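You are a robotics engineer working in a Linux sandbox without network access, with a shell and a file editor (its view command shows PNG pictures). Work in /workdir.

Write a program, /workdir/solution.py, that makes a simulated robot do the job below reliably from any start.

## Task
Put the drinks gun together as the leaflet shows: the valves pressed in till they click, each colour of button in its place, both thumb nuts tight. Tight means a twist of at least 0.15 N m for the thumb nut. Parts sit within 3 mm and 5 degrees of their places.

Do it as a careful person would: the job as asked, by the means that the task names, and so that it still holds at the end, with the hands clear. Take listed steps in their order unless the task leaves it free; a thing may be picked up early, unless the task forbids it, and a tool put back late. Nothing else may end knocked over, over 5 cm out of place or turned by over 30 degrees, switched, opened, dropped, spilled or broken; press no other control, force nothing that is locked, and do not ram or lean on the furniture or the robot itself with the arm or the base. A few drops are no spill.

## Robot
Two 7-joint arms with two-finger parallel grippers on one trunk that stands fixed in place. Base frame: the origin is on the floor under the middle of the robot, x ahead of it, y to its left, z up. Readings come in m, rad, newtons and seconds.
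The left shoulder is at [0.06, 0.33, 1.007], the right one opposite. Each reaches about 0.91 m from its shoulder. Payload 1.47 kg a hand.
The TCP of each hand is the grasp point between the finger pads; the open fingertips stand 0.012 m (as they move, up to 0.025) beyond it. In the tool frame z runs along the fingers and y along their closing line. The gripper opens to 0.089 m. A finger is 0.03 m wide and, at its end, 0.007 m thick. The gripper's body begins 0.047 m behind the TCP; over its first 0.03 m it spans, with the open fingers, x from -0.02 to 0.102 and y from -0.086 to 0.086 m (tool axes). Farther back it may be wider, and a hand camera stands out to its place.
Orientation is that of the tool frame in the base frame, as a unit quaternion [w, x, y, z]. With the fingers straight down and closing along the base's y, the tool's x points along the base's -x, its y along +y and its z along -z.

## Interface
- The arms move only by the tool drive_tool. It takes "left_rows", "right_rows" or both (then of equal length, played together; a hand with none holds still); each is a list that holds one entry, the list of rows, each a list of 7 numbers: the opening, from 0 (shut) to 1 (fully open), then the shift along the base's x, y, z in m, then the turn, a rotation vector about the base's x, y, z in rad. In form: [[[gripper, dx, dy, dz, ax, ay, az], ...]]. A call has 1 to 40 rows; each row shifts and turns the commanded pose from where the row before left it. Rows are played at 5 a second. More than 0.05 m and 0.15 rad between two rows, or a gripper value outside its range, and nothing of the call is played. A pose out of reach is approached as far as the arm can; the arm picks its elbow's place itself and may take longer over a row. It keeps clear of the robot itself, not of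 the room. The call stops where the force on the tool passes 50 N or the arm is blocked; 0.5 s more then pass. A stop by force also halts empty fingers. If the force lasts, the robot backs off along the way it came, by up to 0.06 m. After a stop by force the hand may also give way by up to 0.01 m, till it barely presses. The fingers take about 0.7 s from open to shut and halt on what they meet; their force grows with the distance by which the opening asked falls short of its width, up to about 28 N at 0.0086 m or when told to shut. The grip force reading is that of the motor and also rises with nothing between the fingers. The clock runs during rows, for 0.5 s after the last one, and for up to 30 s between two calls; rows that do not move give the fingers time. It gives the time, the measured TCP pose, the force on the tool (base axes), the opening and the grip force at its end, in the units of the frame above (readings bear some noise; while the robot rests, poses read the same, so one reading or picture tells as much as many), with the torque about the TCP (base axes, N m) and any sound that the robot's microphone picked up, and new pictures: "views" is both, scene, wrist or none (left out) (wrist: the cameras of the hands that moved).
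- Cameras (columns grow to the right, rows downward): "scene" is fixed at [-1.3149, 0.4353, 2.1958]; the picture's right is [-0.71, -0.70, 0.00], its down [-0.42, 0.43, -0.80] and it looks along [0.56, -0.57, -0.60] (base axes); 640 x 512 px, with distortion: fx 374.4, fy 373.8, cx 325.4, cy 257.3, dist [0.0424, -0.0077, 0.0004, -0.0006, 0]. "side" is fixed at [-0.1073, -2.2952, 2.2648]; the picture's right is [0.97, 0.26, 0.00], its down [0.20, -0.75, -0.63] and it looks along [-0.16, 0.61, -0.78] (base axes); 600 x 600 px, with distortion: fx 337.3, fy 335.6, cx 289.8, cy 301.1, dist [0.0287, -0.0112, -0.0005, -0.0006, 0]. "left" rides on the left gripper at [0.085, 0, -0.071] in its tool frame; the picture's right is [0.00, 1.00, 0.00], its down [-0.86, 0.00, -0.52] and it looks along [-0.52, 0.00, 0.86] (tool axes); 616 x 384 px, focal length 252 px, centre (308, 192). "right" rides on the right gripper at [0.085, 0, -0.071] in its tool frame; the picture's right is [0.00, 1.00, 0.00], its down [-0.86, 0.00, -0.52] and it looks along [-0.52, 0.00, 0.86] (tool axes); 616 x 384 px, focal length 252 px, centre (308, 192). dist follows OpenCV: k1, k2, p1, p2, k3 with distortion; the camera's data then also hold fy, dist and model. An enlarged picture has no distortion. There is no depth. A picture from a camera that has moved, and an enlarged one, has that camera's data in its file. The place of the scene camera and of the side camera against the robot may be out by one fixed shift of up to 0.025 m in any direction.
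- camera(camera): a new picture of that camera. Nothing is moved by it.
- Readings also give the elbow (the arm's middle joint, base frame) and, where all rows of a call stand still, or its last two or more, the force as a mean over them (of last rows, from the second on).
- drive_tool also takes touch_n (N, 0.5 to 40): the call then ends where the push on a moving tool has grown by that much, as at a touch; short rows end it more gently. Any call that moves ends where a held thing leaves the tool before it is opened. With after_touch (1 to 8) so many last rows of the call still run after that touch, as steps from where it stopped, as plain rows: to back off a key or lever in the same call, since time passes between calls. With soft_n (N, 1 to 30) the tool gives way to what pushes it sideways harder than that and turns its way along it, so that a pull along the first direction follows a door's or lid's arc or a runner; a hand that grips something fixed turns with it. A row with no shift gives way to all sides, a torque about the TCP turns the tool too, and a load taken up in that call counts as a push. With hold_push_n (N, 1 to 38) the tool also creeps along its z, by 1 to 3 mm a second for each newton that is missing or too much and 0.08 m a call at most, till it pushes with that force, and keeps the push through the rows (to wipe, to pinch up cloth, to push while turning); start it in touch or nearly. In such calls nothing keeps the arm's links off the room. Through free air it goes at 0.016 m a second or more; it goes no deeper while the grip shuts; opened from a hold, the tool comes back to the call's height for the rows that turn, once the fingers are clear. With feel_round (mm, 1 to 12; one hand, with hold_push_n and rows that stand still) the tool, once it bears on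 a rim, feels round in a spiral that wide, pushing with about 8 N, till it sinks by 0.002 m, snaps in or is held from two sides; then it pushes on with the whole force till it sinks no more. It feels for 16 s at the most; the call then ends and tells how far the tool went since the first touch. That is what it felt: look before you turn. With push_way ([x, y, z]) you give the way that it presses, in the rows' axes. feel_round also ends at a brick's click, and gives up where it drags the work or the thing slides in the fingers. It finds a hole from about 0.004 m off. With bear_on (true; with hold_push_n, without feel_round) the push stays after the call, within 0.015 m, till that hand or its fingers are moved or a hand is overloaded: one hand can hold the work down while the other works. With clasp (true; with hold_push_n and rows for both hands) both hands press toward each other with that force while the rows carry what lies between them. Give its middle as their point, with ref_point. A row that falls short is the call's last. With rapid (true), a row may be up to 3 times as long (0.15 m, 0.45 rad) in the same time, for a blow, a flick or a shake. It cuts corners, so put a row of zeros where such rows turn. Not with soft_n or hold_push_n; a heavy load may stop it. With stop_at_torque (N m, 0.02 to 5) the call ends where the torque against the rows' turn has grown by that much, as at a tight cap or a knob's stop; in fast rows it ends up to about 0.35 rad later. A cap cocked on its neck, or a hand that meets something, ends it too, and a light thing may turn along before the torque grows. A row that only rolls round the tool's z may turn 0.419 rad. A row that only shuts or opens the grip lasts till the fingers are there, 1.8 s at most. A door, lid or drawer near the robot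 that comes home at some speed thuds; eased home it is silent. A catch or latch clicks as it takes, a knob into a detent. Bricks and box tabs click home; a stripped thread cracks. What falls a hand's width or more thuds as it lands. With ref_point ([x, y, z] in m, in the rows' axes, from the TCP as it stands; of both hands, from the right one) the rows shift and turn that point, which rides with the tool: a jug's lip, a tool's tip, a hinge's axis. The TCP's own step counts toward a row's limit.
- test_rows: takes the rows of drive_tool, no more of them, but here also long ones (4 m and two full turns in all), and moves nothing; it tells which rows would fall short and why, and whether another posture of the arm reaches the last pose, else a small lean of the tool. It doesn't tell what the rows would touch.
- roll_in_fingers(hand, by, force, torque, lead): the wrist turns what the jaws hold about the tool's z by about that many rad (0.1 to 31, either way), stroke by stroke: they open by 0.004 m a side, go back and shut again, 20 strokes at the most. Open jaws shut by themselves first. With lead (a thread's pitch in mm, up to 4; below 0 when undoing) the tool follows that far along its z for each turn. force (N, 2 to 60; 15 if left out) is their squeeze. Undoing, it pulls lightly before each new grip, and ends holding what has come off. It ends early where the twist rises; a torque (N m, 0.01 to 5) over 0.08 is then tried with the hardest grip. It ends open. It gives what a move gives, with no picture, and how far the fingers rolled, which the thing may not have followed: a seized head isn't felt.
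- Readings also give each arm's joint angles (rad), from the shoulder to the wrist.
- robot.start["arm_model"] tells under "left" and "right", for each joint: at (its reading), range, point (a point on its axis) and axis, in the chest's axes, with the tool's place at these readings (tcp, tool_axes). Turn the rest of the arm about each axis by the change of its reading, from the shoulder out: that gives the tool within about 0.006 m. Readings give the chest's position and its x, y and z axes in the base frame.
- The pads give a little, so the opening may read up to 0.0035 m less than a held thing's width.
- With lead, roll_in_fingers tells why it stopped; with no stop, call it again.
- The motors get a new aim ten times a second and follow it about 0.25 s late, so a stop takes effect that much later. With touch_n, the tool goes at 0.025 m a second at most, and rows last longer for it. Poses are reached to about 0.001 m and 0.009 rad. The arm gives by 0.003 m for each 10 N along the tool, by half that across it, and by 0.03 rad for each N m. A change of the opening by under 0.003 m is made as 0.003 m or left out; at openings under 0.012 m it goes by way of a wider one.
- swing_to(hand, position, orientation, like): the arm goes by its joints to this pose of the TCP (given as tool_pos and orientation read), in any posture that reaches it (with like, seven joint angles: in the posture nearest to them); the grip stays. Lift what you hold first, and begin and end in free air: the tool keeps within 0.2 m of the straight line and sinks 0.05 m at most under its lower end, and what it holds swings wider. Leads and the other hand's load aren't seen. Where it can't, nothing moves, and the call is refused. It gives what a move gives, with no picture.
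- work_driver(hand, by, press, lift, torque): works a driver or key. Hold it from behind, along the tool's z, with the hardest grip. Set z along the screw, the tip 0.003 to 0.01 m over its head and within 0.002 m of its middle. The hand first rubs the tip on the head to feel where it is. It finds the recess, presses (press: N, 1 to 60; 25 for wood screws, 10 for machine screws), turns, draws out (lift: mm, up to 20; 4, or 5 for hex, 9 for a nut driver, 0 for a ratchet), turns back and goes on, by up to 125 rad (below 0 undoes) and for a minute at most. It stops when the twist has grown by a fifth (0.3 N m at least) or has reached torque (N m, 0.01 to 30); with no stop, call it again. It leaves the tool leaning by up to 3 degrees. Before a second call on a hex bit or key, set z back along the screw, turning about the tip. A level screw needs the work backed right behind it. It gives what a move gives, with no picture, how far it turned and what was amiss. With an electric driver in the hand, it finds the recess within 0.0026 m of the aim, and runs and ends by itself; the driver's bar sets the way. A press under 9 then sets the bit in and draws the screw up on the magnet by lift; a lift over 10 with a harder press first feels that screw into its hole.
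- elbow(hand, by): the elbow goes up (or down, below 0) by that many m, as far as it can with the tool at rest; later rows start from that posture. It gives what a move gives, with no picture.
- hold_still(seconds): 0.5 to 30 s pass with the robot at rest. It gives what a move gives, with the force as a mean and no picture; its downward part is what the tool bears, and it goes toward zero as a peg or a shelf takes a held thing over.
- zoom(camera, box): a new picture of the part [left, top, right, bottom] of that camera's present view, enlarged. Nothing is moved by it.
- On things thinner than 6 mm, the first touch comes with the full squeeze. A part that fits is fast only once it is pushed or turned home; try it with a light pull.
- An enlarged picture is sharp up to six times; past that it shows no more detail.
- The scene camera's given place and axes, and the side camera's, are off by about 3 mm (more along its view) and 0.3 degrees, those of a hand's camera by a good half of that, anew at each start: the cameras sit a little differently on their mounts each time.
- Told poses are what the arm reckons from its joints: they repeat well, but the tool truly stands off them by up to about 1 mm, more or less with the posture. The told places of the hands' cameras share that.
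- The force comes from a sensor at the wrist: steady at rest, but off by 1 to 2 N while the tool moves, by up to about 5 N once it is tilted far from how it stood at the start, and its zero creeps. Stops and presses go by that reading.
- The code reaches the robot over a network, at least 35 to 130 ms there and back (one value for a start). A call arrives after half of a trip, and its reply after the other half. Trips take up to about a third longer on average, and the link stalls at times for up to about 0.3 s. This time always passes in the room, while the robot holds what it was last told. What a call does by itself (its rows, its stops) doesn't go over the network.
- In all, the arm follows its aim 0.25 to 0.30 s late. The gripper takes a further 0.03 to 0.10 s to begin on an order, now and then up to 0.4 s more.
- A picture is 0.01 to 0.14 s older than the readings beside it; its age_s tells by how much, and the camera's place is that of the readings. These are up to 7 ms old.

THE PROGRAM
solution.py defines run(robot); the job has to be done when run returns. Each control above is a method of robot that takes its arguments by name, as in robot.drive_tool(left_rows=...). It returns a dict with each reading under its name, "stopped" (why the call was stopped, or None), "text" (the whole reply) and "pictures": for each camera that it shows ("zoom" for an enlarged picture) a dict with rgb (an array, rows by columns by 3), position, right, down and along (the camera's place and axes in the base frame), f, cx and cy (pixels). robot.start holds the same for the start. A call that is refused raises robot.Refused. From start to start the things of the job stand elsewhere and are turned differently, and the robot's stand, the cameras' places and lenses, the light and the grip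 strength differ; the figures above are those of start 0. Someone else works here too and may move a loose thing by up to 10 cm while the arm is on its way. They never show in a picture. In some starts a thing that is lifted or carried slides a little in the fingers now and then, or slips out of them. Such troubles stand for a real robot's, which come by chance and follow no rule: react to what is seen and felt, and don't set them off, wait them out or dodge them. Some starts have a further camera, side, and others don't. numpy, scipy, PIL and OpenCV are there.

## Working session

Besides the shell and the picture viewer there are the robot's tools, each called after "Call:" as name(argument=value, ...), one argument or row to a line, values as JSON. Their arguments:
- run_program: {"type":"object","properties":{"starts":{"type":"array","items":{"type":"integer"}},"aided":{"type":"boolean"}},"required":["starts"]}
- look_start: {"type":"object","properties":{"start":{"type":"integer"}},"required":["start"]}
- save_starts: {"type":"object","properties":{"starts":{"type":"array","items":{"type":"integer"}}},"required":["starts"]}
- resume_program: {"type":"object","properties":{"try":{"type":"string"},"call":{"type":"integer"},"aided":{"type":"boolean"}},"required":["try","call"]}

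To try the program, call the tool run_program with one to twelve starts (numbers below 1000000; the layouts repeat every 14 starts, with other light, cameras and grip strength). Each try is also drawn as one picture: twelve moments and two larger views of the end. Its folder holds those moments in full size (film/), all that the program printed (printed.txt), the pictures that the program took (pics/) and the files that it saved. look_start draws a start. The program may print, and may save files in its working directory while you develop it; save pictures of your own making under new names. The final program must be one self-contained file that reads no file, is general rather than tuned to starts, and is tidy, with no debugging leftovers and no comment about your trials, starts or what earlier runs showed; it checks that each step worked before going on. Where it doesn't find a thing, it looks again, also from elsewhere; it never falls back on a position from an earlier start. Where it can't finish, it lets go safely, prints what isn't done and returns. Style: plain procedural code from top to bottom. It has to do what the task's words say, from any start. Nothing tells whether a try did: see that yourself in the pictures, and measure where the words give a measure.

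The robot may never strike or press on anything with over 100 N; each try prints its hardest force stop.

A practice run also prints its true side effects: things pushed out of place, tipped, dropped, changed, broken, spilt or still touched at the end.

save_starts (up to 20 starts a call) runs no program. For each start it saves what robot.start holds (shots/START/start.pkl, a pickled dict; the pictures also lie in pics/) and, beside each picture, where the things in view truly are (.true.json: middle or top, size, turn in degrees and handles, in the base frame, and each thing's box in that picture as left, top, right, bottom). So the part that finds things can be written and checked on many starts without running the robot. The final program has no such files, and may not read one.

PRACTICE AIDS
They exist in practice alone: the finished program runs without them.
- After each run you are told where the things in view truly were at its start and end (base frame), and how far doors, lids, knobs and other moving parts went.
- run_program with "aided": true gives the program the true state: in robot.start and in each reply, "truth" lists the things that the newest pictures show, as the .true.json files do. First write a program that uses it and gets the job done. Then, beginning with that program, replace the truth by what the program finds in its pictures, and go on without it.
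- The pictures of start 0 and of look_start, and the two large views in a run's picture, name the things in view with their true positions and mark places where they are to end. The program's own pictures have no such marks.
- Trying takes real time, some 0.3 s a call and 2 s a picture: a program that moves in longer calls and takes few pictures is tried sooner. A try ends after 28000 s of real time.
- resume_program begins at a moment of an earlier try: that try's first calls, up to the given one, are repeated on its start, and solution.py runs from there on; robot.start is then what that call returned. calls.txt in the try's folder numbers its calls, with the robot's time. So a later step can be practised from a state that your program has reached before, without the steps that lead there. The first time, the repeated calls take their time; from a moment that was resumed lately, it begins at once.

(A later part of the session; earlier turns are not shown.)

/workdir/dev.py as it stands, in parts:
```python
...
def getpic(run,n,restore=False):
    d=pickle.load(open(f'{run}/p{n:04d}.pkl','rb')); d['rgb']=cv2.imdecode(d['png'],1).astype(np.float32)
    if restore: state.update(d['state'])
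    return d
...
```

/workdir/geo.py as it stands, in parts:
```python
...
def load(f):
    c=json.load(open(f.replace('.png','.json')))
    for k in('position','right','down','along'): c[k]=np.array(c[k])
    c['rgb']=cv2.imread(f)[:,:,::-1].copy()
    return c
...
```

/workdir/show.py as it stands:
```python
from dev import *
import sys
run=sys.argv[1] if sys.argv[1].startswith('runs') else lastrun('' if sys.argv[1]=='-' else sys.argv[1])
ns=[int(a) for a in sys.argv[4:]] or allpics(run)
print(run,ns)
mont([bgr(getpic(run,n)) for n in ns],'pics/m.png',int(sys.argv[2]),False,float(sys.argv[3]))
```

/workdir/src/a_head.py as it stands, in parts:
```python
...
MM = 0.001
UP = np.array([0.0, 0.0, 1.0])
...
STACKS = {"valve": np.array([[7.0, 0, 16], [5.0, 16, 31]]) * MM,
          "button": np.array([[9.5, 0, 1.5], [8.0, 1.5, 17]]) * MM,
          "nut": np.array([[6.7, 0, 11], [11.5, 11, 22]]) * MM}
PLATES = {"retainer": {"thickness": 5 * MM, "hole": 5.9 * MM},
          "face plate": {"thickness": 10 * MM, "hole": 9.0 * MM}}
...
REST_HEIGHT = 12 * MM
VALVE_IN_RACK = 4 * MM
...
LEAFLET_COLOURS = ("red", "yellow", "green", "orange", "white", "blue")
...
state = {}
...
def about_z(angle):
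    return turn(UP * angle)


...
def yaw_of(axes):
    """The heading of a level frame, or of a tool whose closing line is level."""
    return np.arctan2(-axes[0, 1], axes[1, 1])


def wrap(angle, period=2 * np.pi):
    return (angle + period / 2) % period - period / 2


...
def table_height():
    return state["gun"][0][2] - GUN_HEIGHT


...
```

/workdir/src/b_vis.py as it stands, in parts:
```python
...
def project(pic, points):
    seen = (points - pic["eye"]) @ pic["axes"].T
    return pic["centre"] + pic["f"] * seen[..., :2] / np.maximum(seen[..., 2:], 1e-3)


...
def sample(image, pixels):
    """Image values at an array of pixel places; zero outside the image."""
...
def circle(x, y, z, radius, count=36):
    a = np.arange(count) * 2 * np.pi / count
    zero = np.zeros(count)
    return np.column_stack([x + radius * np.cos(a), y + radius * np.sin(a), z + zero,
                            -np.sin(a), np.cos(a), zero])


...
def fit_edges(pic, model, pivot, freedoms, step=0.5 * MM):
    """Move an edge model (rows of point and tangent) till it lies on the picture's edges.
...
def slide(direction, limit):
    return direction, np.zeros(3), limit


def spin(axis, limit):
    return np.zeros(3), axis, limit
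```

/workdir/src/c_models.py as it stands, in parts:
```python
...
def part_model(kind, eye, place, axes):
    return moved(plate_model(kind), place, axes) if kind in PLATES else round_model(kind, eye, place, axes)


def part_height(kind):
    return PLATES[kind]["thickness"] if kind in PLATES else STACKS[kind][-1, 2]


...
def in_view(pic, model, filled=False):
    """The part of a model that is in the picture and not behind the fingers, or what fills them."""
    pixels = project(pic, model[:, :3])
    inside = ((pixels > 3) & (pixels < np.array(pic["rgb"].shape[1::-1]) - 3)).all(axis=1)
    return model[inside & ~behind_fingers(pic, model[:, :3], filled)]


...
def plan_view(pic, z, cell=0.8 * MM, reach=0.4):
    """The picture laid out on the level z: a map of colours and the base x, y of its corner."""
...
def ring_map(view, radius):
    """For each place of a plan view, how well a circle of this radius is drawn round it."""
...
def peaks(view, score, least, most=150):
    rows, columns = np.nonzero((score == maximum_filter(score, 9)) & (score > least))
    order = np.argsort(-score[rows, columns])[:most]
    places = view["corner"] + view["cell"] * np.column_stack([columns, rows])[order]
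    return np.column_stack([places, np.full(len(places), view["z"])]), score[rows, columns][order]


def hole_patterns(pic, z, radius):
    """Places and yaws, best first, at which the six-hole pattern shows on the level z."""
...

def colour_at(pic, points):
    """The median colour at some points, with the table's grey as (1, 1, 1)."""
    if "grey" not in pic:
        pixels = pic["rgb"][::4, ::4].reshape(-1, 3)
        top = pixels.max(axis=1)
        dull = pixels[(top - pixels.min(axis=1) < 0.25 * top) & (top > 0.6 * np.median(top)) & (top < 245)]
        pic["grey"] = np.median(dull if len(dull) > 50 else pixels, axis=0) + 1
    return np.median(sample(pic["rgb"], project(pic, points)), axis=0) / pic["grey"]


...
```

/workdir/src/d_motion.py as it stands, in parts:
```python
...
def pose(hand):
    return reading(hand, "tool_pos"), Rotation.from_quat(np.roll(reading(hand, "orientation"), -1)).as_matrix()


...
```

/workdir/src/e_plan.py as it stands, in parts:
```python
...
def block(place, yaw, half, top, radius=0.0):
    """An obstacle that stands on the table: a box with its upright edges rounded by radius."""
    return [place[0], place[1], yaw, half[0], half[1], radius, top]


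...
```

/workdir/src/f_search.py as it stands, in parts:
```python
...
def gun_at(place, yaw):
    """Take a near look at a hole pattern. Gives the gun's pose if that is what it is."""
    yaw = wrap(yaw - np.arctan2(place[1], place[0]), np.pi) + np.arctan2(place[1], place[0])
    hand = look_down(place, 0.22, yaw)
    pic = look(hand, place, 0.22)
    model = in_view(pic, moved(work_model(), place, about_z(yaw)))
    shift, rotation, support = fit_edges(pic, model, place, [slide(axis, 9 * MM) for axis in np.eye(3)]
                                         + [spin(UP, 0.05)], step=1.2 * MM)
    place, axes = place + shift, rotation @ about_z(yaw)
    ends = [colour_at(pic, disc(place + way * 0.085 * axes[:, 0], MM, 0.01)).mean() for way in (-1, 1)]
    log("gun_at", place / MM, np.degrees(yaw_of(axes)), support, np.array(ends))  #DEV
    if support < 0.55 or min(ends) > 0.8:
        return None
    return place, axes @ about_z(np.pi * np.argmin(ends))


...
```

Call:
run_program(
  starts=[14,15,16,17,18,27],
)

```text
start 14: the program ran to its end; ended at 42 s after 26 calls; force stops 0; side effects: none; picture: runs/020_start14/film.png
truly, at the start (base frame, m): red button middle [0.535, -0.042, 0.738], turned -108.0 degrees; yellow button middle [0.514, -0.129, 0.738], turned -64.0 degrees; green button middle [0.626, -0.137, 0.738], turned -82.0 degrees; orange button middle [0.672, -0.189, 0.738], turned -81.0 degrees; white button middle [0.63, -0.049, 0.738], turned -108.0 degrees; blue button middle [0.565, -0.118, 0.738], turned -62.0 degrees; retainer plate middle [0.774, 0.14, 0.744], turned -87.0 degrees; face plate middle [0.744, -0.095, 0.747], turned -112.0 degrees; valve cartridge middle [0.568, 0.191, 0.749], turned -107.0 degrees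; valve cartridge middle [0.556, 0.15, 0.749], turned -107.0 degrees; valve cartridge middle [0.544, 0.11, 0.749], turned -107.0 degrees; valve cartridge middle [0.609, 0.179, 0.749], turned -107.0 degrees; valve cartridge middle [0.596, 0.138, 0.749], turned -107.0 degrees; valve cartridge middle [0.584, 0.098, 0.749], turned -107.0 degrees; thumb nut middle [0.68, 0.098, 0.741], turned -66.0 degrees; thumb nut middle [0.716, -0.183, 0.741], turned -116.0 degrees
truly, at the end (base frame, m): red button middle [0.535, -0.042, 0.738], turned -108.0 degrees; yellow button middle [0.514, -0.129, 0.738], turned -64.0 degrees; green button middle [0.626, -0.137, 0.738], turned -82.0 degrees; orange button middle [0.672, -0.189, 0.738], turned -81.0 degrees; white button middle [0.63, -0.049, 0.738], turned -108.0 degrees; blue button middle [0.565, -0.118, 0.738], turned -62.0 degrees; retainer plate middle [0.774, 0.14, 0.744], turned -87.0 degrees; face plate middle [0.744, -0.095, 0.747], turned -112.0 degrees; valve cartridge middle [0.568, 0.191, 0.749], turned -107.0 degrees; valve cartridge middle [0.556, 0.15, 0.749], turned -107.0 degrees; valve cartridge middle [0.544, 0.11, 0.749], turned -107.0 degrees; valve cartridge middle [0.609, 0.179, 0.749], turned -107.0 degrees; valve cartridge middle [0.596, 0.138, 0.749], turned -107.0 degrees; valve cartridge middle [0.584, 0.098, 0.749], turned -107.0 degrees; thumb nut middle [0.68, 0.098, 0.741], turned -66.0 degrees; thumb nut middle [0.716, -0.183, 0.741], turned -116.0 degrees

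start 15: the program ran to its end; ended at 35 s after 23 calls; force stops 0; side effects: none; picture: runs/020_start15/film.png
truly, at the start (base frame, m): red button middle [0.705, -0.169, 0.738], turned -97.0 degrees; yellow button middle [0.527, -0.107, 0.738], turned -92.0 degrees; green button middle [0.517, -0.002, 0.738], turned -107.0 degrees; orange button middle [0.578, -0.195, 0.738], turned -115.0 degrees; white button middle [0.619, -0.088, 0.738], turned -60.0 degrees; blue button middle [0.564, -0.144, 0.738], turned -98.0 degrees; retainer plate middle [0.688, 0.116, 0.744], turned -80.0 degrees; face plate middle [0.734, -0.084, 0.747], turned -90.0 degrees; valve cartridge middle [0.542, 0.187, 0.749], turned -97.0 degrees; valve cartridge middle [0.537, 0.145, 0.749], turned -97.0 degrees; valve cartridge middle [0.532, 0.104, 0.749], turned -97.0 degrees; valve cartridge middle [0.583, 0.182, 0.749], turned -97.0 degrees; valve cartridge middle [0.579, 0.141, 0.749], turned -97.0 degrees; valve cartridge middle [0.574, 0.099, 0.749], turned -97.0 degrees; thumb nut middle [0.791, 0.103, 0.741], turned -96.0 degrees; thumb nut middle [0.78, -0.159, 0.741], turned -109.0 degrees
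truly, at the end (base frame, m): red button middle [0.705, -0.169, 0.738], turned -97.0 degrees; yellow button middle [0.527, -0.107, 0.738], turned -92.0 degrees; green button middle [0.517, -0.002, 0.738], turned -107.0 degrees; orange button middle [0.578, -0.195, 0.738], turned -115.0 degrees; white button middle [0.619, -0.088, 0.738], turned -60.0 degrees; blue button middle [0.564, -0.144, 0.738], turned -98.0 degrees; retainer plate middle [0.688, 0.116, 0.744], turned -80.0 degrees; face plate middle [0.734, -0.084, 0.747], turned -90.0 degrees; valve cartridge middle [0.542, 0.187, 0.749], turned -97.0 degrees; valve cartridge middle [0.537, 0.145, 0.749], turned -97.0 degrees; valve cartridge middle [0.532, 0.104, 0.749], turned -97.0 degrees; valve cartridge middle [0.583, 0.182, 0.749], turned -97.0 degrees; valve cartridge middle [0.579, 0.141, 0.749], turned -97.0 degrees; valve cartridge middle [0.574, 0.099, 0.749], turned -97.0 degrees; thumb nut middle [0.791, 0.103, 0.741], turned -96.0 degrees; thumb nut middle [0.78, -0.159, 0.741], turned -109.0 degrees

start 16: the program ran to its end; ended at 35 s after 23 calls; force stops 0; side effects: none; picture: runs/020_start16/film.png
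truly, at the start (base frame, m): red button middle [0.649, -0.148, 0.738], turned -98.0 degrees; yellow button middle [0.566, -0.196, 0.738], turned -73.0 degrees; green button middle [0.607, -0.047, 0.738], turned -119.0 degrees; orange button middle [0.555, -0.078, 0.738], turned -68.0 degrees; white button middle [0.638, -0.108, 0.738], turned -73.0 degrees; blue button middle [0.697, -0.11, 0.738], turned -84.0 degrees; retainer plate middle [0.719, 0.118, 0.744], turned -88.0 degrees; face plate middle [0.792, -0.116, 0.747], turned -91.0 degrees; valve cartridge middle [0.528, 0.204, 0.749], turned -63.0 degrees; valve cartridge middle [0.547, 0.166, 0.749], turned -63.0 degrees; valve cartridge middle [0.566, 0.129, 0.749], turned -63.0 degrees; valve cartridge middle [0.565, 0.223, 0.749], turned -63.0 degrees; valve cartridge middle [0.584, 0.185, 0.749], turned -63.0 degrees; valve cartridge middle [0.603, 0.148, 0.749], turned -63.0 degrees; thumb nut middle [0.685, 0.235, 0.741], turned -69.0 degrees; thumb nut middle [0.811, -0.185, 0.741], turned -57.0 degrees
truly, at the end (base frame, m): red button middle [0.649, -0.148, 0.738], turned -98.0 degrees; yellow button middle [0.566, -0.196, 0.738], turned -73.0 degrees; green button middle [0.607, -0.047, 0.738], turned -119.0 degrees; orange button middle [0.555, -0.078, 0.738], turned -68.0 degrees; white button middle [0.638, -0.108, 0.738], turned -73.0 degrees; blue button middle [0.697, -0.11, 0.738], turned -84.0 degrees; retainer plate middle [0.719, 0.118, 0.744], turned -88.0 degrees; face plate middle [0.792, -0.116, 0.747], turned -91.0 degrees; valve cartridge middle [0.528, 0.204, 0.749], turned -63.0 degrees; valve cartridge middle [0.547, 0.166, 0.749], turned -63.0 degrees; valve cartridge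 middle [0.566, 0.129, 0.749], turned -63.0 degrees; valve cartridge middle [0.565, 0.223, 0.749], turned -63.0 degrees; valve cartridge middle [0.584, 0.185, 0.749], turned -63.0 degrees; valve cartridge middle [0.603, 0.148, 0.749], turned -63.0 degrees; thumb nut middle [0.685, 0.235, 0.741], turned -69.0 degrees; thumb nut middle [0.811, -0.185, 0.741], turned -57.0 degrees

start 17: the program ran to its end; ended at 41 s after 26 calls; force stops 0; side effects: none; picture: runs/020_start17/film.png
truly, at the start (base frame, m): red button middle [0.583, -0.043, 0.738], turned -66.0 degrees; yellow button middle [0.51, -0.148, 0.738], turned -100.0 degrees; green button middle [0.653, -0.144, 0.738], turned -87.0 degrees; orange button middle [0.55, -0.12, 0.738], turned -106.0 degrees; white button middle [0.673, -0.041, 0.738], turned -73.0 degrees; blue button middle [0.601, -0.137, 0.738], turned -106.0 degrees; retainer plate middle [0.783, 0.126, 0.744], turned -82.0 degrees; face plate middle [0.772, -0.093, 0.747], turned -98.0 degrees; valve cartridge middle [0.626, 0.238, 0.749], turned -88.0 degrees; valve cartridge middle [0.628, 0.196, 0.749], turned -88.0 degrees; valve cartridge middle [0.629, 0.154, 0.749], turned -88.0 degrees; valve cartridge middle [0.668, 0.239, 0.749], turned -88.0 degrees; valve cartridge middle [0.67, 0.198, 0.749], turned -88.0 degrees; valve cartridge middle [0.671, 0.156, 0.749], turned -88.0 degrees; thumb nut middle [0.77, 0.232, 0.741], turned -78.0 degrees; thumb nut middle [0.7, -0.177, 0.741], turned -79.0 degrees
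truly, at the end (base frame, m): red button middle [0.583, -0.043, 0.738], turned -66.0 degrees; yellow button middle [0.51, -0.148, 0.738], turned -100.0 degrees; green button middle [0.653, -0.144, 0.738], turned -87.0 degrees; orange button middle [0.55, -0.12, 0.738], turned -106.0 degrees; white button middle [0.673, -0.041, 0.738], turned -73.0 degrees; blue button middle [0.601, -0.137, 0.738], turned -106.0 degrees; retainer plate middle [0.783, 0.126, 0.744], turned -82.0 degrees; face plate middle [0.772, -0.093, 0.747], turned -98.0 degrees; valve cartridge middle [0.626, 0.238, 0.749], turned -88.0 degrees; valve cartridge middle [0.628, 0.196, 0.749], turned -88.0 degrees; valve cartridge middle [0.629, 0.154, 0.749], turned -88.0 degrees; valve cartridge middle [0.668, 0.239, 0.749], turned -88.0 degrees; valve cartridge middle [0.67, 0.198, 0.749], turned -88.0 degrees; valve cartridge middle [0.671, 0.156, 0.749], turned -88.0 degrees; thumb nut middle [0.77, 0.232, 0.741], turned -78.0 degrees; thumb nut middle [0.7, -0.177, 0.741], turned -79.0 degrees

start 18: the program ran to its end; ended at 36 s after 23 calls; force stops 0; side effects: none; picture: runs/020_start18/film.png
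truly, at the start (base frame, m): red button middle [0.675, -0.129, 0.738], turned -101.0 degrees; yellow button middle [0.591, -0.173, 0.738], turned -111.0 degrees; green button middle [0.683, -0.07, 0.738], turned -80.0 degrees; orange button middle [0.526, -0.086, 0.738], turned -100.0 degrees; white button middle [0.625, -0.057, 0.738], turned -117.0 degrees; blue button middle [0.655, -0.174, 0.738], turned -74.0 degrees; retainer plate middle [0.755, 0.132, 0.744], turned -87.0 degrees; face plate middle [0.782, -0.103, 0.747], turned -74.0 degrees; valve cartridge middle [0.592, 0.214, 0.749], turned -85.0 degrees; valve cartridge middle [0.595, 0.172, 0.749], turned -85.0 degrees; valve cartridge middle [0.598, 0.13, 0.749], turned -85.0 degrees; valve cartridge middle [0.633, 0.217, 0.749], turned -85.0 degrees; valve cartridge middle [0.637, 0.175, 0.749], turned -85.0 degrees; valve cartridge middle [0.64, 0.133, 0.749], turned -85.0 degrees; thumb nut middle [0.748, 0.214, 0.741], turned -94.0 degrees; thumb nut middle [0.77, -0.194, 0.741], turned -82.0 degrees
truly, at the end (base frame, m): red button middle [0.675, -0.129, 0.738], turned -101.0 degrees; yellow button middle [0.591, -0.173, 0.738], turned -111.0 degrees; green button middle [0.683, -0.07, 0.738], turned -80.0 degrees; orange button middle [0.526, -0.086, 0.738], turned -100.0 degrees; white button middle [0.625, -0.057, 0.738], turned -117.0 degrees; blue button middle [0.655, -0.174, 0.738], turned -74.0 degrees; retainer plate middle [0.755, 0.132, 0.744], turned -87.0 degrees; face plate middle [0.782, -0.103, 0.747], turned -74.0 degrees; valve cartridge middle [0.592, 0.214, 0.749], turned -85.0 degrees; valve cartridge middle [0.595, 0.172, 0.749], turned -85.0 degrees; valve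 cartridge middle [0.598, 0.13, 0.749], turned -85.0 degrees; valve cartridge middle [0.633, 0.217, 0.749], turned -85.0 degrees; valve cartridge middle [0.637, 0.175, 0.749], turned -85.0 degrees; valve cartridge middle [0.64, 0.133, 0.749], turned -85.0 degrees; thumb nut middle [0.748, 0.214, 0.741], turned -94.0 degrees; thumb nut middle [0.77, -0.194, 0.741], turned -82.0 degrees

start 27: the program crashed; ended at 23 s after 13 calls; force stops 0; side effects: none; picture: runs/020_start27/film.png
truly, at the start (base frame, m): red button middle [0.419, 0.322, 0.738], turned -83.0 degrees; yellow button middle [0.556, 0.368, 0.738], turned -37.0 degrees; green button middle [0.349, 0.376, 0.738], turned -61.0 degrees; orange button middle [0.541, 0.264, 0.738], turned -75.0 degrees; white button middle [0.518, 0.426, 0.738], turned -28.0 degrees; blue button middle [0.482, 0.324, 0.738], turned -56.0 degrees; retainer plate middle [0.459, 0.623, 0.744], turned -40.0 degrees; face plate middle [0.618, 0.455, 0.747], turned -45.0 degrees; valve cartridge middle [0.266, 0.542, 0.749], turned -42.0 degrees; valve cartridge middle [0.297, 0.514, 0.749], turned -42.0 degrees; valve cartridge middle [0.329, 0.486, 0.749], turned -42.0 degrees; valve cartridge middle [0.294, 0.573, 0.749], turned -42.0 degrees; valve cartridge middle [0.325, 0.545, 0.749], turned -42.0 degrees; valve cartridge middle [0.357, 0.517, 0.749], turned -42.0 degrees; thumb nut middle [0.299, 0.67, 0.741], turned -24.0 degrees; thumb nut middle [0.666, 0.389, 0.741], turned -40.0 degrees
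truly, at the end (base frame, m): red button middle [0.419, 0.322, 0.738], turned -83.0 degrees; yellow button middle [0.556, 0.368, 0.738], turned -37.0 degrees; green button middle [0.349, 0.376, 0.738], turned -61.0 degrees; orange button middle [0.541, 0.264, 0.738], turned -75.0 degrees; white button middle [0.518, 0.426, 0.738], turned -28.0 degrees; blue button middle [0.482, 0.324, 0.738], turned -56.0 degrees; retainer plate middle [0.459, 0.623, 0.744], turned -40.0 degrees; face plate middle [0.618, 0.455, 0.747], turned -45.0 degrees; valve cartridge middle [0.266, 0.542, 0.749], turned -42.0 degrees; valve cartridge middle [0.297, 0.514, 0.749], turned -42.0 degrees; valve cartridge middle [0.329, 0.486, 0.749], turned -42.0 degrees; valve cartridge middle [0.294, 0.573, 0.749], turned -42.0 degrees; valve cartridge middle [0.325, 0.545, 0.749], turned -42.0 degrees; valve cartridge middle [0.357, 0.517, 0.749], turned -42.0 degrees; thumb nut middle [0.299, 0.67, 0.741], turned -24.0 degrees; thumb nut middle [0.666, 0.389, 0.741], turned -40.0 degrees
Traceback (most recent call last):
  File "solution.py", line 846, in run
    for p in survey_pictures(): pass
             ~~~~~~~~~~~~~~~^^
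  File "solution.py", line 805, in survey_pictures
    yield look(look_down(point, 0.3, yaw_of(state["gun"][1])), point, 0.26)
               ~~~~~~~~~^^^^^^^^^^^^^^^^^^^^^^^^^^^^^^^^^^^^^
  File "solution.py", line 735, in look_down
    travel(hand, target)
    ~~~~~~^^^^^^^^^^^^^^
  File "solution.py", line 695, in travel
    move(hand, *path, pace=0.04 if load is None else 0.03, settle=2)
    ~~~~^^^^^^^^^^^^^^^^^^^^^^^^^^^^^^^^^^^^^^^^^^^^^^^^^^^^^^^^^^^^
  File "solution.py", line 473, in move
    raise Trouble(f"the {hand} hand did not get where it was sent ({stopped or 'out of reach'})")
<run_path>.Trouble: the left hand did not get where it was sent (out of reach)
```

```bash
cd /workdir && cat runs/020_start27/log.txt | cut -c1-330; for s in 14 15 16 17 18; do grep -hE "patterns|gun|mount" runs/020_start$s/log.txt | cut -c1-150; done; ./L runs/020_start15 | cut -c1-110 | grep -E "drive|swing"
```

```text
[1]   swing l 0  t 3.9 [ 360.3  379.8 1037.1] F [-0.5, 0.3, -0.5] M [-0.04, -0.09, -0.01] w 88.8 0.1 j [-0.3  -1.05  0.05  2.78  0.21  0.94 -0.35] 
[2]   swing r 0  t 6.9 [ 360.1 -380.1 1036.5] F [1.1, -1.2, -0.3] M [0.15, 0.13, 0.08] w 88.8 0.0 j [-0.31 -1.06  0.06  2.78  0.22  0.94 -0.35] 
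[3]   drive l 8  t 9.2 [464.2 370.3 968.6] F [-0.41, 0.64, -0.16] M [-0.07, -0.11, -0.06] w 88.8 0.0 j [-0.73 -0.64  0.75  2.67  0.18  0.54  0.55] 
[4] mount left [ 83.74   0.63 -70.06] 0.777
[5] patterns [(0.76, array([0.52, 0.54, 0.8 ])), (0.76, array([0.52, 0.54, 0.8 ])), (0.4, array([0.51, 0.54, 0.8 ])), (0.35, array([0.52, 0.56, 0.8 ])), (0.34, array([0.6 , 0.45, 0.8 ])), (0.32, array([0.61, 0.46, 0.8 ]))]
[6]   drive l 6  t 11.8 [461.4 483.4 918.4] F [-0.12, 0.9, -0.17] M [-0.05, -0.08, -0.04] w 88.8 0.0 j [-1.01 -0.41  0.74  2.71  0.03  0.26  0.5 ] 
[7] gun_at [523.8  544.51 802.45] 45.135 0.832 [0.47 1.14]
[8]   drive l 5  t 14.7 [529.6 550.7 838.5] F [-0.6, 0.4, -0.1] M [-0.05, -0.07, -0.06] w 0.0 22.1 j [-2.48 -0.42  2.05  2.52 -0.33 -0.2   0.85] 
[9]   drive l 13 {'touch_n': 3.0} t 16.8 [530.1 551.2 832.8] F [-0.7, 0.4, 0.4] M [-0.06, -0.06, -0.06] w 0.0 23.1 j [-2.51 -0.44  2.08  2.52 -0.33 -0.21  0.86] stopped in row 7 (left hand): touch
[9] gun height 804.426
[10]   drive l 3  t 18.1 [529.8 551.1 882.4] F [-0.2, 0.1, -0.5] M [0.02, -0.06, -0.01] w 0.0 22.2 j [-2.23 -0.3   1.79  2.52 -0.34 -0.06  0.8 ] 
[11]   drive l 7  t 20.1 [362.3 560.8 925.5] F [-0.53, 0.08, -0.16] M [0.02, 0.0, 0.01] w 88.8 0.0 j [-0.8  -0.56  0.21  2.9   0.04  0.26  0.15] 
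[13]   drive l 7  t 23.0 [251.6 447.4 927.1] F [0.1, 0.4, -0.1] M [-0.04, 0.0, -0.01] w 88.8 0.0 j [ 0.53 -2.02 -0.57  3.16 -1.11  1.83  1.15] left hand out of reach, approached as far as the arm can: row 5 (row 5: joint 2, 4 at its end (1 is at the shoulder); short by 0.022 m and 0.0 rad)
[4] mount left [ 84.21   1.24 -70.53] 0.715
[5] patterns [(0.8, array([0.75, 0.01, 0.8 ])), (0.8, array([0.75, 0.01, 0.8 ])), (0.33, array([0.78, 0.01, 0.8 ])), (0.32, array([0.78, 0.01, 0.8 ]))
[7] gun_at [754.77  14.93 800.61] 0.133 0.814 [0.5  0.87]
[9] gun height 803.326
[22] mount right [ 85.44   0.12 -75.42] 0.782
[23] gun [ 0.55 -0.32  0.  ] -0.001 0.801 376 [755.32  14.6  803.33]
[4] mount right [ 83.74   0.23 -71.63] 0.763
[5] patterns [(0.77, array([0.76, 0.01, 0.8 ])), (0.77, array([0.76, 0.01, 0.8 ])), (0.36, array([0.77, 0.03, 0.8 ])), (0.36, array([0.74, 0.03, 0.8 ]
[7] gun_at [755.76  13.83 802.98] -0.102 0.833 [0.48 0.79]
[9] gun height 803.926
[20] gun [-0.83 -0.12  0.  ] -0.003 0.788 376 [754.94  13.71 803.93]
[4] mount right [ 85.07   0.39 -72.74] 0.742
[5] patterns [(0.78, array([0.75, 0.02, 0.8 ])), (0.78, array([0.75, 0.02, 0.8 ])), (0.36, array([0.77, 0.03, 0.8 ])), (0.35, array([ 0.77, -0.1 ,  0.
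[7] gun_at [755.52  15.97 800.79] 0.102 0.829 [0.48 0.93]
[9] gun height 803.826
[20] gun [-0.21 -0.22  0.  ] 0.001 0.766 376 [755.3   15.75 803.83]
[4] mount left [ 81.05   0.68 -68.77] 0.739
[5] patterns [(0.83, array([0.76, 0.01, 0.8 ])), (0.83, array([0.75, 0.01, 0.8 ])), (0.4, array([0.77, 0.03, 0.8 ])), (0.39, array([0.74, 0.  , 0.8 ])
[7] gun_at [755.23  15.3  801.72] -0.072 0.84 [0.49 0.88]
[9] gun height 803.926
[22] mount right [ 84.75   1.34 -69.82] 0.767
[23] gun [ 0.21 -2.53  0.  ] -0.003 0.779 376 [755.44  12.77 803.93]
[4] mount right [ 81.18  -0.77 -67.99] 0.727
[5] patterns [(0.81, array([0.75, 0.01, 0.8 ])), (0.81, array([0.75, 0.01, 0.8 ])), (0.35, array([0.77, 0.03, 0.8 ])), (0.34, array([0.74, 0.03, 0.8 ]
[7] gun_at [754.67  14.81 802.  ] -0.051 0.84 [0.5  0.89]
[9] gun height 803.826
[20] gun [0.19 0.06 0.  ] 0.002 0.78 376 [754.86  14.87 803.83]
[1] swing l 0 t 3.2 [ 360.1 379.3 1036.5] F [0.0, -0.1, 0.5] M [0.02, 0.03, 0.01] w 88.8 0.1 
[2] swing r 0 t 6.4 [ 360.2 -379.8 1037.2] F [-0.2, -0.4, -0.5] M [0.05, -0.05, 0.03] w 88.8 0.2 
[3] drive r 13 t 9.7 [591.2 -48.6 969.7] F [0.5, -0.21, -0.58] M [0.1, 0.01, 0.06] w 88.8 0.2 
[6] drive r 5 t 12.2 [669. 13.5 919.1] F [0.68, 0.02, -0.81] M [0.06, -0.02, 0.04] w 88.8 0.0 
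[8] drive r 5 t 15.4 [765. 14.1 838.6] F [0.3, -0.3, -0.7] M [0.04, -0.04, 0.04] w 0.0 22.2 
[9] drive r 13 {'touch_n': 3.0} t 17.4 [764.7 14.4 832.3] F [1.2, -0.8, -0.1] M [0.13, 0.07, 0.1] w 0.0 21.7 s
[10] drive r 3 t 18.8 [764.3 14.4 882.7] F [0.3, -0.6, -0.5] M [0.07, -0.02, 0.06] w 0.0 22.7 
[11] drive r 7 t 20.9 [654.1 139.9 925.7] F [-0.14, -0.56, -0.38] M [0.08, 0.04, 0.05] w 88.8 0.0 
[13] drive r 7 t 23.1 [474.2 139.9 925.5] F [-0.17, -0.82, -0.4] M [0.08, -0.02, 0.05] w 88.8 0.0 
[15] drive r 9 t 25.7 [ 473.4 -110.4 925.6] F [0.03, -0.79, -0.26] M [0.05, -0.01, 0.04] w 88.8 0.0 
[17] drive r 7 t 28.0 [ 653.7 -110.8 926.5] F [0.66, -0.4, -0.86] M [0.05, -0.06, 0.03] w 88.8 0.2 
[19] drive r 6 t 30.1 [668.5 14.5 899.6] F [0.38, -0.46, -0.57] M [0.07, 0.0, 0.04] w 88.8 0.0 
[21] drive r 4 t 32.0 [607.3 -65. 977.1] F [0.2, -0.9, -0.4] M [0.11, -0.01, 0.07] w 88.8 0.2 
[22] swing r 0 t 35.2 [ 359.8 -379.4 1036.7] F [0.0, -0.4, -0.7] M [0.06, -0.05, 0.02] w 88.8 0.1 
```

```bash
cd /workdir && python3 show.py runs/020_start14 3 0.85
```

```text
runs/020_start14 [4, 5, 7, 12, 14, 16, 18, 22, 23]
```

View /workdir/pics/m.png

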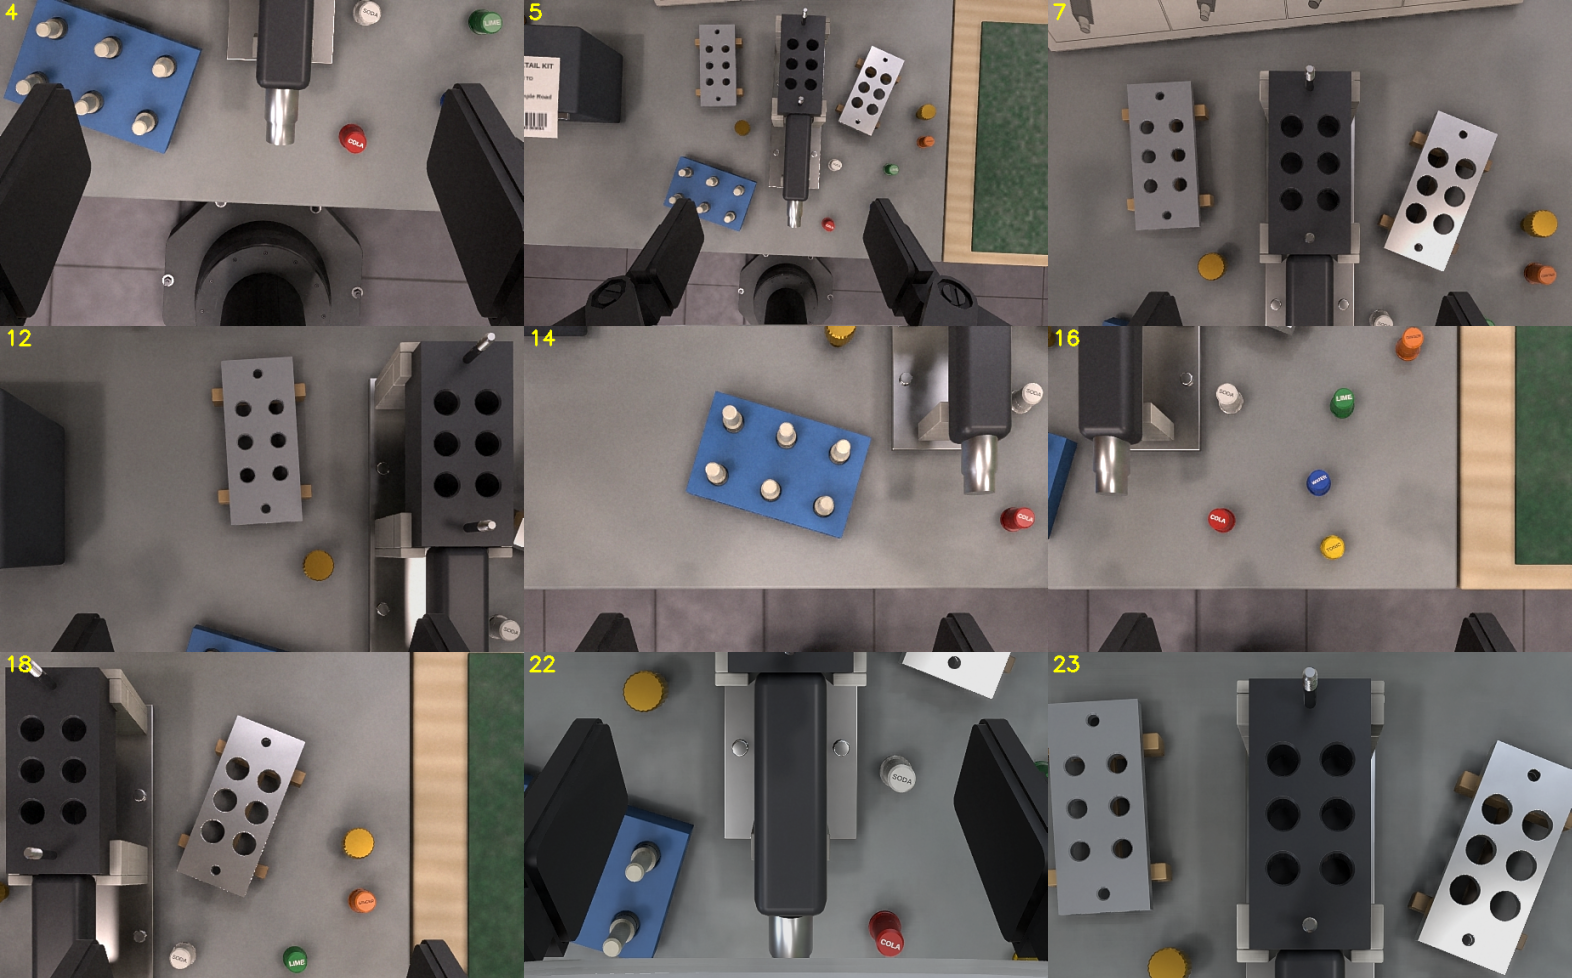

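```bash
cd /workdir && python3 - <<'E'
s=open('src/c_models.py').read()
a=s.index("def colour_at"); 
s=s[:a]+'''def colours_at(pic, points):
    """The colours at some points, with the table's grey as (1, 1, 1)."""
    if "grey" not in pic:
        pixels = pic["rgb"][::4, ::4].reshape(-1, 3)
        top = pixels.max(axis=1)
        dull = pixels[(top - pixels.min(axis=1) < 0.25 * top) & (top > 0.6 * np.median(top)) & (top < 245)]
        pic["grey"] = np.median(dull if len(dull) > 50 else pixels, axis=0) + 1
    return sample(pic["rgb"], project(pic, points)) / pic["grey"]


def disc(place, radius):
    return np.vstack([circle(*place, share * radius, 20)[:, :3] for share in (0.35, 0.6, 0.8, 1.0)])


def colour_name(pic, points):
    hue, saturation, value = cv2.cvtColor(np.float32([colours_at(pic, points)]), cv2.COLOR_RGB2HSV)[0].T
    vivid = saturation >= np.median(saturation)
    if np.median(saturation[vivid]) < 0.27:
        return "white" if np.percentile(value, 70) > 1.12 else "grey"
    mean_hue = np.degrees(np.angle(np.exp(1j * np.radians(hue[vivid])).mean())) % 360
    return ("red", "orange", "yellow", "green", "blue", "red")[np.searchsorted([10, 32, 75, 180, 290], mean_hue)]


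def colour_of(pic, kind, place):
    """The colour of an upright round part's top."""
    radius, _, top = STACKS[kind][-1]
    return colour_name(pic, disc(place + top * UP, radius - 1.5 * MM))


def label_yaw(pic, place, near):
    """Which way is up on a button's label: of the two readings, the one nearer to this yaw."""
    grid = np.mgrid[-26:27, -26:27].reshape(2, -1).T * 0.25 * MM
    grid = grid[np.hypot(*grid.T) < 6.5 * MM]
    shade = colours_at(pic, place + np.column_stack([grid, np.full(len(grid), part_height("button"))])).sum(axis=1)
    ink = np.abs(shade - np.median(shade[np.hypot(*grid.T) > 5.5 * MM]))
    ink = (ink - 0.25 * ink.max()).clip(0)
    along = np.angle(ink @ (grid[:, 0] + 1j * grid[:, 1]) ** 2) / 2
    return near + wrap(along + np.pi / 2 - near, np.pi)


def fit_part(pic, kind, place, axes, freedoms, step=0.5 * MM):
    """Fit a part's edges near a pose. Gives the new pose and the edges' support."""
    model = in_view(pic, part_model(kind, pic["eye"], place, axes))
    if len(model) < 30:
        return (place, axes), 0.0
    shift, rotation, support = fit_edges(pic, model, place, freedoms, step)
    return (place + shift, rotation @ axes), support


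def level_slides(limit):
    return [slide(axis, limit) for axis in np.eye(3)[:2]]


def in_kit_area(place):
    x, y, _ = (place - state["gun"][0]) @ state["gun"][1]
    return -0.31 < x < 0.11 and abs(y) < 0.33


def racks_in(pic):
    """The blue valve rack, as a block, if all of it shows."""
    view = plan_view(pic, table_height() + REST_HEIGHT)
    red, _, blue = cv2.GaussianBlur(view["rgb"], (0, 0), 1.0).transpose(2, 0, 1)
    outlines = cv2.findContours(np.uint8(blue > 1.45 * red + 4), cv2.RETR_EXTERNAL, cv2.CHAIN_APPROX_SIMPLE)[0]
    racks = []
    for middle, size, angle in map(cv2.minAreaRect, outlines):
        place, half = view["corner"] + view["cell"] * np.array(middle), view["cell"] * np.array(size) / 2
        if min(half) > 0.025 and max(half) < 0.08:
            racks.append(block(place, np.radians(angle), half, view["z"]))
    return racks


def plates_in(pic):
    found = []
    for kind, plate in PLATES.items():
        level = table_height() + REST_HEIGHT
        for _, place, yaw in hole_patterns(pic, level + plate["thickness"], plate["hole"])[:2]:
            start = np.append(place[:2], level), about_z(yaw)
            freedoms = level_slides(2 * MM) + [slide(UP, 6 * MM), spin(UP, 0.04)]
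            fitted, support = fit_part(pic, kind, *start, freedoms, step=1.2 * MM)
            if support > 0.5 and in_kit_area(place):
                found.append({"kind": kind, "name": kind, "pose": fitted, "support": support})
    return found


def round_parts_in(pic):
    """The valves, buttons and nuts that stand upright on the table or in the rack."""
    found = []
    for kind, stack in STACKS.items():
        level = table_height() + (VALVE_IN_RACK if kind == "valve" else 0.0)
        view = plan_view(pic, level + stack[-1, 2] - MM)
        for place in peaks(view, ring_map(view, stack[-1, 0] - 0.3 * MM), 0.18, 24)[0]:
            place[2] = level
            colour = colour_of(pic, kind, place)
            if colour not in PART_COLOURS[kind] or not in_kit_area(place):
                continue
            (place, axes), support = fit_part(pic, kind, place, np.eye(3), level_slides(1.5 * MM))
            if kind == "button":
                axes = about_z(label_yaw(pic, place, yaw_of(state["gun"][1])))
            name = f"{colour} button" if kind == "button" else kind
            found.append({"kind": kind, "name": name, "pose": (place, axes), "support": support})
    return found
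'''
open('src/c_models.py','w').write(s)
s=open('src/a_head.py').read()
s=s.replace('''STUDS = ''','''PART_COLOURS = {"valve": ("white",), "button": LEAFLET_COLOURS, "nut": ("yellow", "orange")}
STUDS = ''')
open('src/a_head.py','w').write(s)
s=open('src/f_search.py').read()
s=s.replace('''ends = [colour_at(pic, disc(place + way * 0.085 * axes[:, 0], MM, 0.01)).mean() for way in (-1, 1)]''','''ends = [np.median(colours_at(pic, disc(place + way * 0.085 * axes[:, 0], 0.01))) for way in (-1, 1)]''')
open('src/f_search.py','w').write(s)
E
cat >> dev.py <<'E'
import json
def truth_of(start):
    T={}
    for f in glob.glob(f'/workdir/shots/{start%14}/pics/*.true.json'):
        for t in json.load(open(f))['things']: T[t['name']+str(t['centre'])]=t
    return list(T.values())
E
cat > t8.py <<'E'
from dev import *
import time
for s,ns in ((14,(12,14,16,18)),(15,(12,14,16,18)),(16,(12,14,16,18)),(17,(12,14,16,18)),(18,(12,14,16,18)),(27,(12,))):
    T=truth_of(s); good={}; bad=[]; t0=time.time()
    for n in ns:
        p=getpic(f'runs/020_start{s}',n,True)
        for f in plates_in(p)+round_parts_in(p):
            pl=f['pose'][0]; m=[t for t in T if np.hypot(*(pl[:2]-t['centre'][:2]))<0.005 and f['name'].split()[0] in t['name']]
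            if m:
                t=m[0]; e=np.degrees(wrap(yaw_of(f['pose'][1])-np.radians(t['yaw']+90),np.pi))
                good.setdefault(f['name'][:3]+str(T.index(t)),[]).append(f"{f['support']:.2f}"+(f"/{e:.0f}" if f['kind'] not in('valve','nut') else '')+(f"/z{pl[2]*1000-742:.0f}" if f['kind'] in PLATES else ''))
            elif f['support']>0.25: bad.append(f"{f['name']}@{n}({pl[0]*1000:.0f},{pl[1]*1000:.0f}){f['support']:.2f}")
        for r in racks_in(p): bad.append(f'RACK{n}'+str(np.round(np.array(r)[[0,1,3,4]]*1000)))
    print(s,len(good),round(time.time()-t0,1),' '.join(k+':'+','.join(v) for k,v in good.items())); print('    ',' '.join(bad))
E
python3 t8.py
```

```text
14 16 3.4 ret6:0.86/0/z-1,0.86/0/z-1 whi4:0.66/0,0.66/-2,0.69/-0,0.65/0 nut14:0.73 val13:0.70 val12:0.72 val11:0.70 val9:0.76 val8:0.71 val10:0.73 red0:0.69/-2,0.75/-3 yel1:0.78/-1 ora3:0.72/5,0.70/-2 blu5:0.71/0 gre2:0.65/4,0.68/1 fac7:0.83/1/z-1,0.83/0/z-2 nut15:0.74
     valve@12(687,-34)0.37 valve@12(698,-45)0.32 valve@12(631,-35)0.35 valve@12(635,-38)0.39 valve@12(712,37)0.33 blue button@12(771,-32)0.33 red button@12(740,-32)0.33 blue button@12(740,-2)0.36 blue button@12(802,-32)0.33 blue button@12(769,2)0.35 white button@12(677,23)0.26 blue button@12(623,187)0.29 yellow button@12(683,97)0.38 yellow button@12(682,95)0.36 yellow button@12(675,98)0.31 valve@14(619,-37)0.39 valve@14(625,-36)0.31 valve@14(590,137)0.27 valve@14(632,55)0.30 white button@14(545,110)0.76 white button@14(557,151)0.73 white button@14(570,193)0.69 white button@14(586,97)0.70 white button@14(599,138)0.68 white button@14(612,180)0.64 red button@14(535,-30)0.28 yellow button@14(680,96)0.42 nut@14(673,99)0.51 nut@14(674,99)0.54 RACK14[576. 145.  62.  40.] valve@16(624,-54)0.33 valve@16(620,-50)0.34 valve@16(604,-3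)0.35 green button@16(618,-137)0.33 orange button@16(660,-184)0.31 white button@16(489,-235)0.28 white button@16(612,8)0.30 white button@16(590,40)0.30 nut@16(512,-126)0.53 nut@16(664,-186)0.45 nut@16(669,-190)0.39 nut@16(493,-234)0.29 valve@18(689,64)0.37 valve@18(708,48)0.31 valve@18(836,48)0.30 valve@18(635,-55)0.31 orange button@18(764,-116)0.58 blue button@18(739,62)0.38 yellow button@18(714,-187)0.42 yellow button@18(713,-181)0.32 nut@18(675,-185)0.52 nut@18(763,-113)0.33
15 16 3.9 ret6:0.89/-1/z-0,0.89/-1/z-0 nut14:0.74 val11:0.76 val12:0.77 val13:0.75 val8:0.77 val10:0.77 val9:0.79 yel1:0.80/-5 whi4:0.71/0,0.63/58 ora3:0.75/0,0.38/31 blu5:0.74/-0 gre2:0.70/2 fac7:0.82/-0/z-2,0.82/-0/z-2 red0:0.75/-2 nut15:0.77
     valve@12(689,-35)0.40 green button@12(803,-34)0.33 red button@12(771,-34)0.34 blue button@12(801,-1)0.34 green button@12(740,-31)0.33 red button@12(739,-0)0.34 yellow button@12(664,99)0.31 orange button@12(660,125)0.34 red button@12(693,101)0.34 orange button@12(714,105)0.31 white button@12(678,21)0.28 yellow button@12(795,99)0.44 valve@14(632,54)0.38 valve@14(515,7)0.42 valve@14(621,26)0.27 white button@14(538,145)0.77 white button@14(533,103)0.79 white button@14(543,188)0.75 white button@14(581,140)0.73 white button@14(576,97)0.73 white button@14(586,183)0.70 white button@14(518,-1)0.67 green button@14(517,9)0.29 yellow button@14(639,142)0.37 RACK14[558. 143.  62.  40.] valve@16(605,-4)0.40 valve@16(611,-93)0.37 valve@16(616,-91)0.45 white button@16(591,38)0.33 green button@16(520,-8)0.39 blue button@16(584,82)0.35 white button@16(489,-236)0.27 white button@16(680,-63)0.25 nut@16(576,-191)0.61 nut@16(526,-105)0.59 nut@16(528,-111)0.57 nut@16(645,67)0.27 valve@18(708,47)0.35 valve@18(690,63)0.40 valve@18(837,46)0.30 yellow button@18(763,-96)0.61 blue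 button@18(740,58)0.38 orange button@18(763,-71)0.51 yellow button@18(654,75)0.38 orange button@18(659,76)0.36 white button@18(639,86)0.27 yellow button@18(786,-161)0.43 nut@18(659,68)0.37 nut@18(651,67)0.32 nut@18(762,-95)0.34
16 16 3.4 ret6:0.87/-0/z-1,0.87/-0/z-1 nut14:0.74 val11:0.70 val12:0.74 val13:0.71 val8:0.72 val9:0.77 val10:0.74 gre2:0.62/3,0.67/2,0.33/-52 yel1:0.74/-1 whi4:0.70/-1,0.67/-1 ora3:0.78/2 red0:0.73/-1,0.74/-2 fac7:0.86/1/z-1,0.86/1/z-1 blu5:0.76/-0 nut15:0.73
     valve@12(691,-32)0.36 blue button@12(772,-30)0.36 blue button@12(740,1)0.38 blue button@12(740,-30)0.37 blue button@12(803,-30)0.35 white button@12(678,23)0.29 blue button@12(623,138)0.33 orange button@12(754,155)0.30 yellow button@12(682,240)0.41 white button@12(708,-29)0.27 nut@12(691,222)0.36 valve@14(632,56)0.32 valve@14(578,183)0.27 valve@14(559,218)0.26 valve@14(597,150)0.29 white button@14(548,168)0.74 white button@14(568,130)0.74 white button@14(528,206)0.71 white button@14(587,188)0.69 white button@14(607,150)0.67 white button@14(567,227)0.62 green button@14(601,-36)0.28 blue button@14(561,113)0.31 white button@14(652,52)0.35 nut@14(675,233)0.36 RACK14[566. 177.  40.  62.] valve@16(632,-106)0.44 valve@16(628,-109)0.34 valve@16(627,-105)0.35 valve@16(556,31)0.27 red button@16(640,-144)0.34 white button@16(632,-107)0.34 white button@16(590,40)0.33 yellow button@16(489,-233)0.28 white button@16(560,43)0.33 nut@16(551,-76)0.59 nut@16(564,-189)0.60 nut@16(675,76)0.26 retainer@18(793,-114)0.52 retainer@18(793,-114)0.52 valve@18(708,48)0.35 valve@18(690,65)0.37 valve@18(835,49)0.31 yellow button@18(819,-102)0.47 yellow button@18(819,-128)0.47 blue button@18(740,63)0.36 yellow button@18(809,-182)0.35 yellow button@18(816,-188)0.44 nut@18(817,-131)0.47 nut@18(817,-99)0.46
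17 16 3.5 ret6:0.88/0/z-0,0.88/0/z0 val10:0.75,0.71 val13:0.79 val11:0.67,0.62 val9:0.73,0.69 val8:0.69,0.67 val12:0.69,0.62 whi4:0.44/-14,0.44/72,0.67/72,0.66/-1 nut14:0.76 red0:0.77/-1,0.78/-2 yel1:0.80/1 ora3:0.80/1 blu5:0.76/1 gre2:0.68/5,0.72/3 fac7:0.85/1/z0,0.85/1/z0 nut15:0.81
     valve@12(688,-33)0.43 valve@12(677,-29)0.28 white button@12(671,157)0.77 white button@12(628,155)0.75 white button@12(669,200)0.72 white button@12(626,199)0.69 white button@12(668,244)0.61 white button@12(624,242)0.51 white button@12(678,23)0.27 blue button@12(620,246)0.51 yellow button@12(775,236)0.41 white button@12(686,-48)0.36 RACK12[650. 198.  40.  62.] valve@14(621,152)0.32 valve@14(620,191)0.30 valve@14(661,-31)0.30 white button@14(675,156)0.49 red button@14(579,-30)0.34 white button@14(634,154)0.62 white button@14(631,198)0.48 blue button@14(618,141)0.35 RACK14[644. 197.  63.  40.] valve@16(605,-3)0.40 valve@16(660,-43)0.30 valve@16(488,-287)0.26 valve@16(668,-44)0.32 green button@16(643,-141)0.39 white button@16(613,9)0.31 white button@16(489,-233)0.27 white button@16(489,-296)0.34 white button@16(561,43)0.36 nut@16(548,-116)0.62 nut@16(509,-143)0.60 valve@18(709,49)0.37 valve@18(837,48)0.32 valve@18(690,65)0.33 valve@18(677,-43)0.44 valve@18(672,-45)0.41 yellow button@18(799,-109)0.48 yellow button@18(803,-83)0.44 blue button@18(741,63)0.37 yellow button@18(698,-180)0.48 orange button@18(802,-132)0.29 nut@18(796,-104)0.36
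18 16 3.5 ret6:0.87/0/z-0,0.87/0/z-0 val12:0.73,0.71 val13:0.75,0.69 val11:0.70,0.69 whi4:0.60/27,0.72/-1,0.65/1 nut14:0.77 val10:0.72 val9:0.69 val8:0.68 ora3:0.81/-0 yel1:0.76/-0 blu5:0.69/0,0.69/-3 red0:0.75/-54,0.79/-2 fac7:0.87/-0/z-0,0.87/-0/z-0 gre2:0.65/3 nut15:0.76
     valve@12(688,-34)0.35 white button@12(635,176)0.73 red button@12(803,-33)0.35 red button@12(772,-33)0.34 white button@12(639,133)0.75 blue button@12(740,-33)0.36 red button@12(739,1)0.36 white button@12(631,219)0.65 white button@12(677,22)0.27 yellow button@12(753,215)0.42 yellow button@12(788,168)0.28 valve@14(584,208)0.27 valve@14(591,130)0.29 valve@14(620,27)0.28 valve@14(587,170)0.27 valve@14(618,-43)0.38 valve@14(631,55)0.31 white button@14(598,173)0.70 white button@14(601,129)0.68 white button@14(594,216)0.62 white button@14(640,176)0.50 white button@14(643,133)0.48 white button@14(620,-48)0.33 white button@14(645,133)0.56 white button@14(639,220)0.55 blue button@14(575,225)0.30 blue button@14(642,224)0.48 RACK14[615. 173.  41.  62.] valve@16(615,-59)0.36 valve@16(620,-62)0.41 valve@16(604,-4)0.37 green button@16(672,-71)0.38 red button@16(666,-128)0.40 blue button@16(646,-173)0.30 white button@16(613,8)0.29 white button@16(591,40)0.33 white button@16(489,-235)0.27 white button@16(560,41)0.34 nut@16(587,-168)0.63 nut@16(525,-85)0.61 valve@18(709,48)0.35 valve@18(837,48)0.31 valve@18(690,64)0.39 valve@18(631,-62)0.36 orange button@18(811,-108)0.43 orange button@18(803,-83)0.44 blue button@18(741,62)0.36 yellow button@18(806,-59)0.30 yellow button@18(769,-193)0.34 yellow button@18(775,-197)0.43 nut@18(802,-81)0.47 nut@18(808,-105)0.38 nut@18(767,-181)0.35
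27 3 1.3 ret6:0.88/-0/z1,0.88/-0/z1 val13:0.36 nut14:0.75
     valve@12(511,462)0.35 red button@12(569,523)0.37 orange button@12(523,525)0.37 red button@12(548,501)0.36 orange button@12(455,598)0.34 orange button@12(485,634)0.28 white button@12(464,495)0.28 yellow button@12(456,672)0.34 yellow button@12(295,672)0.43 yellow button@12(303,672)0.36
```

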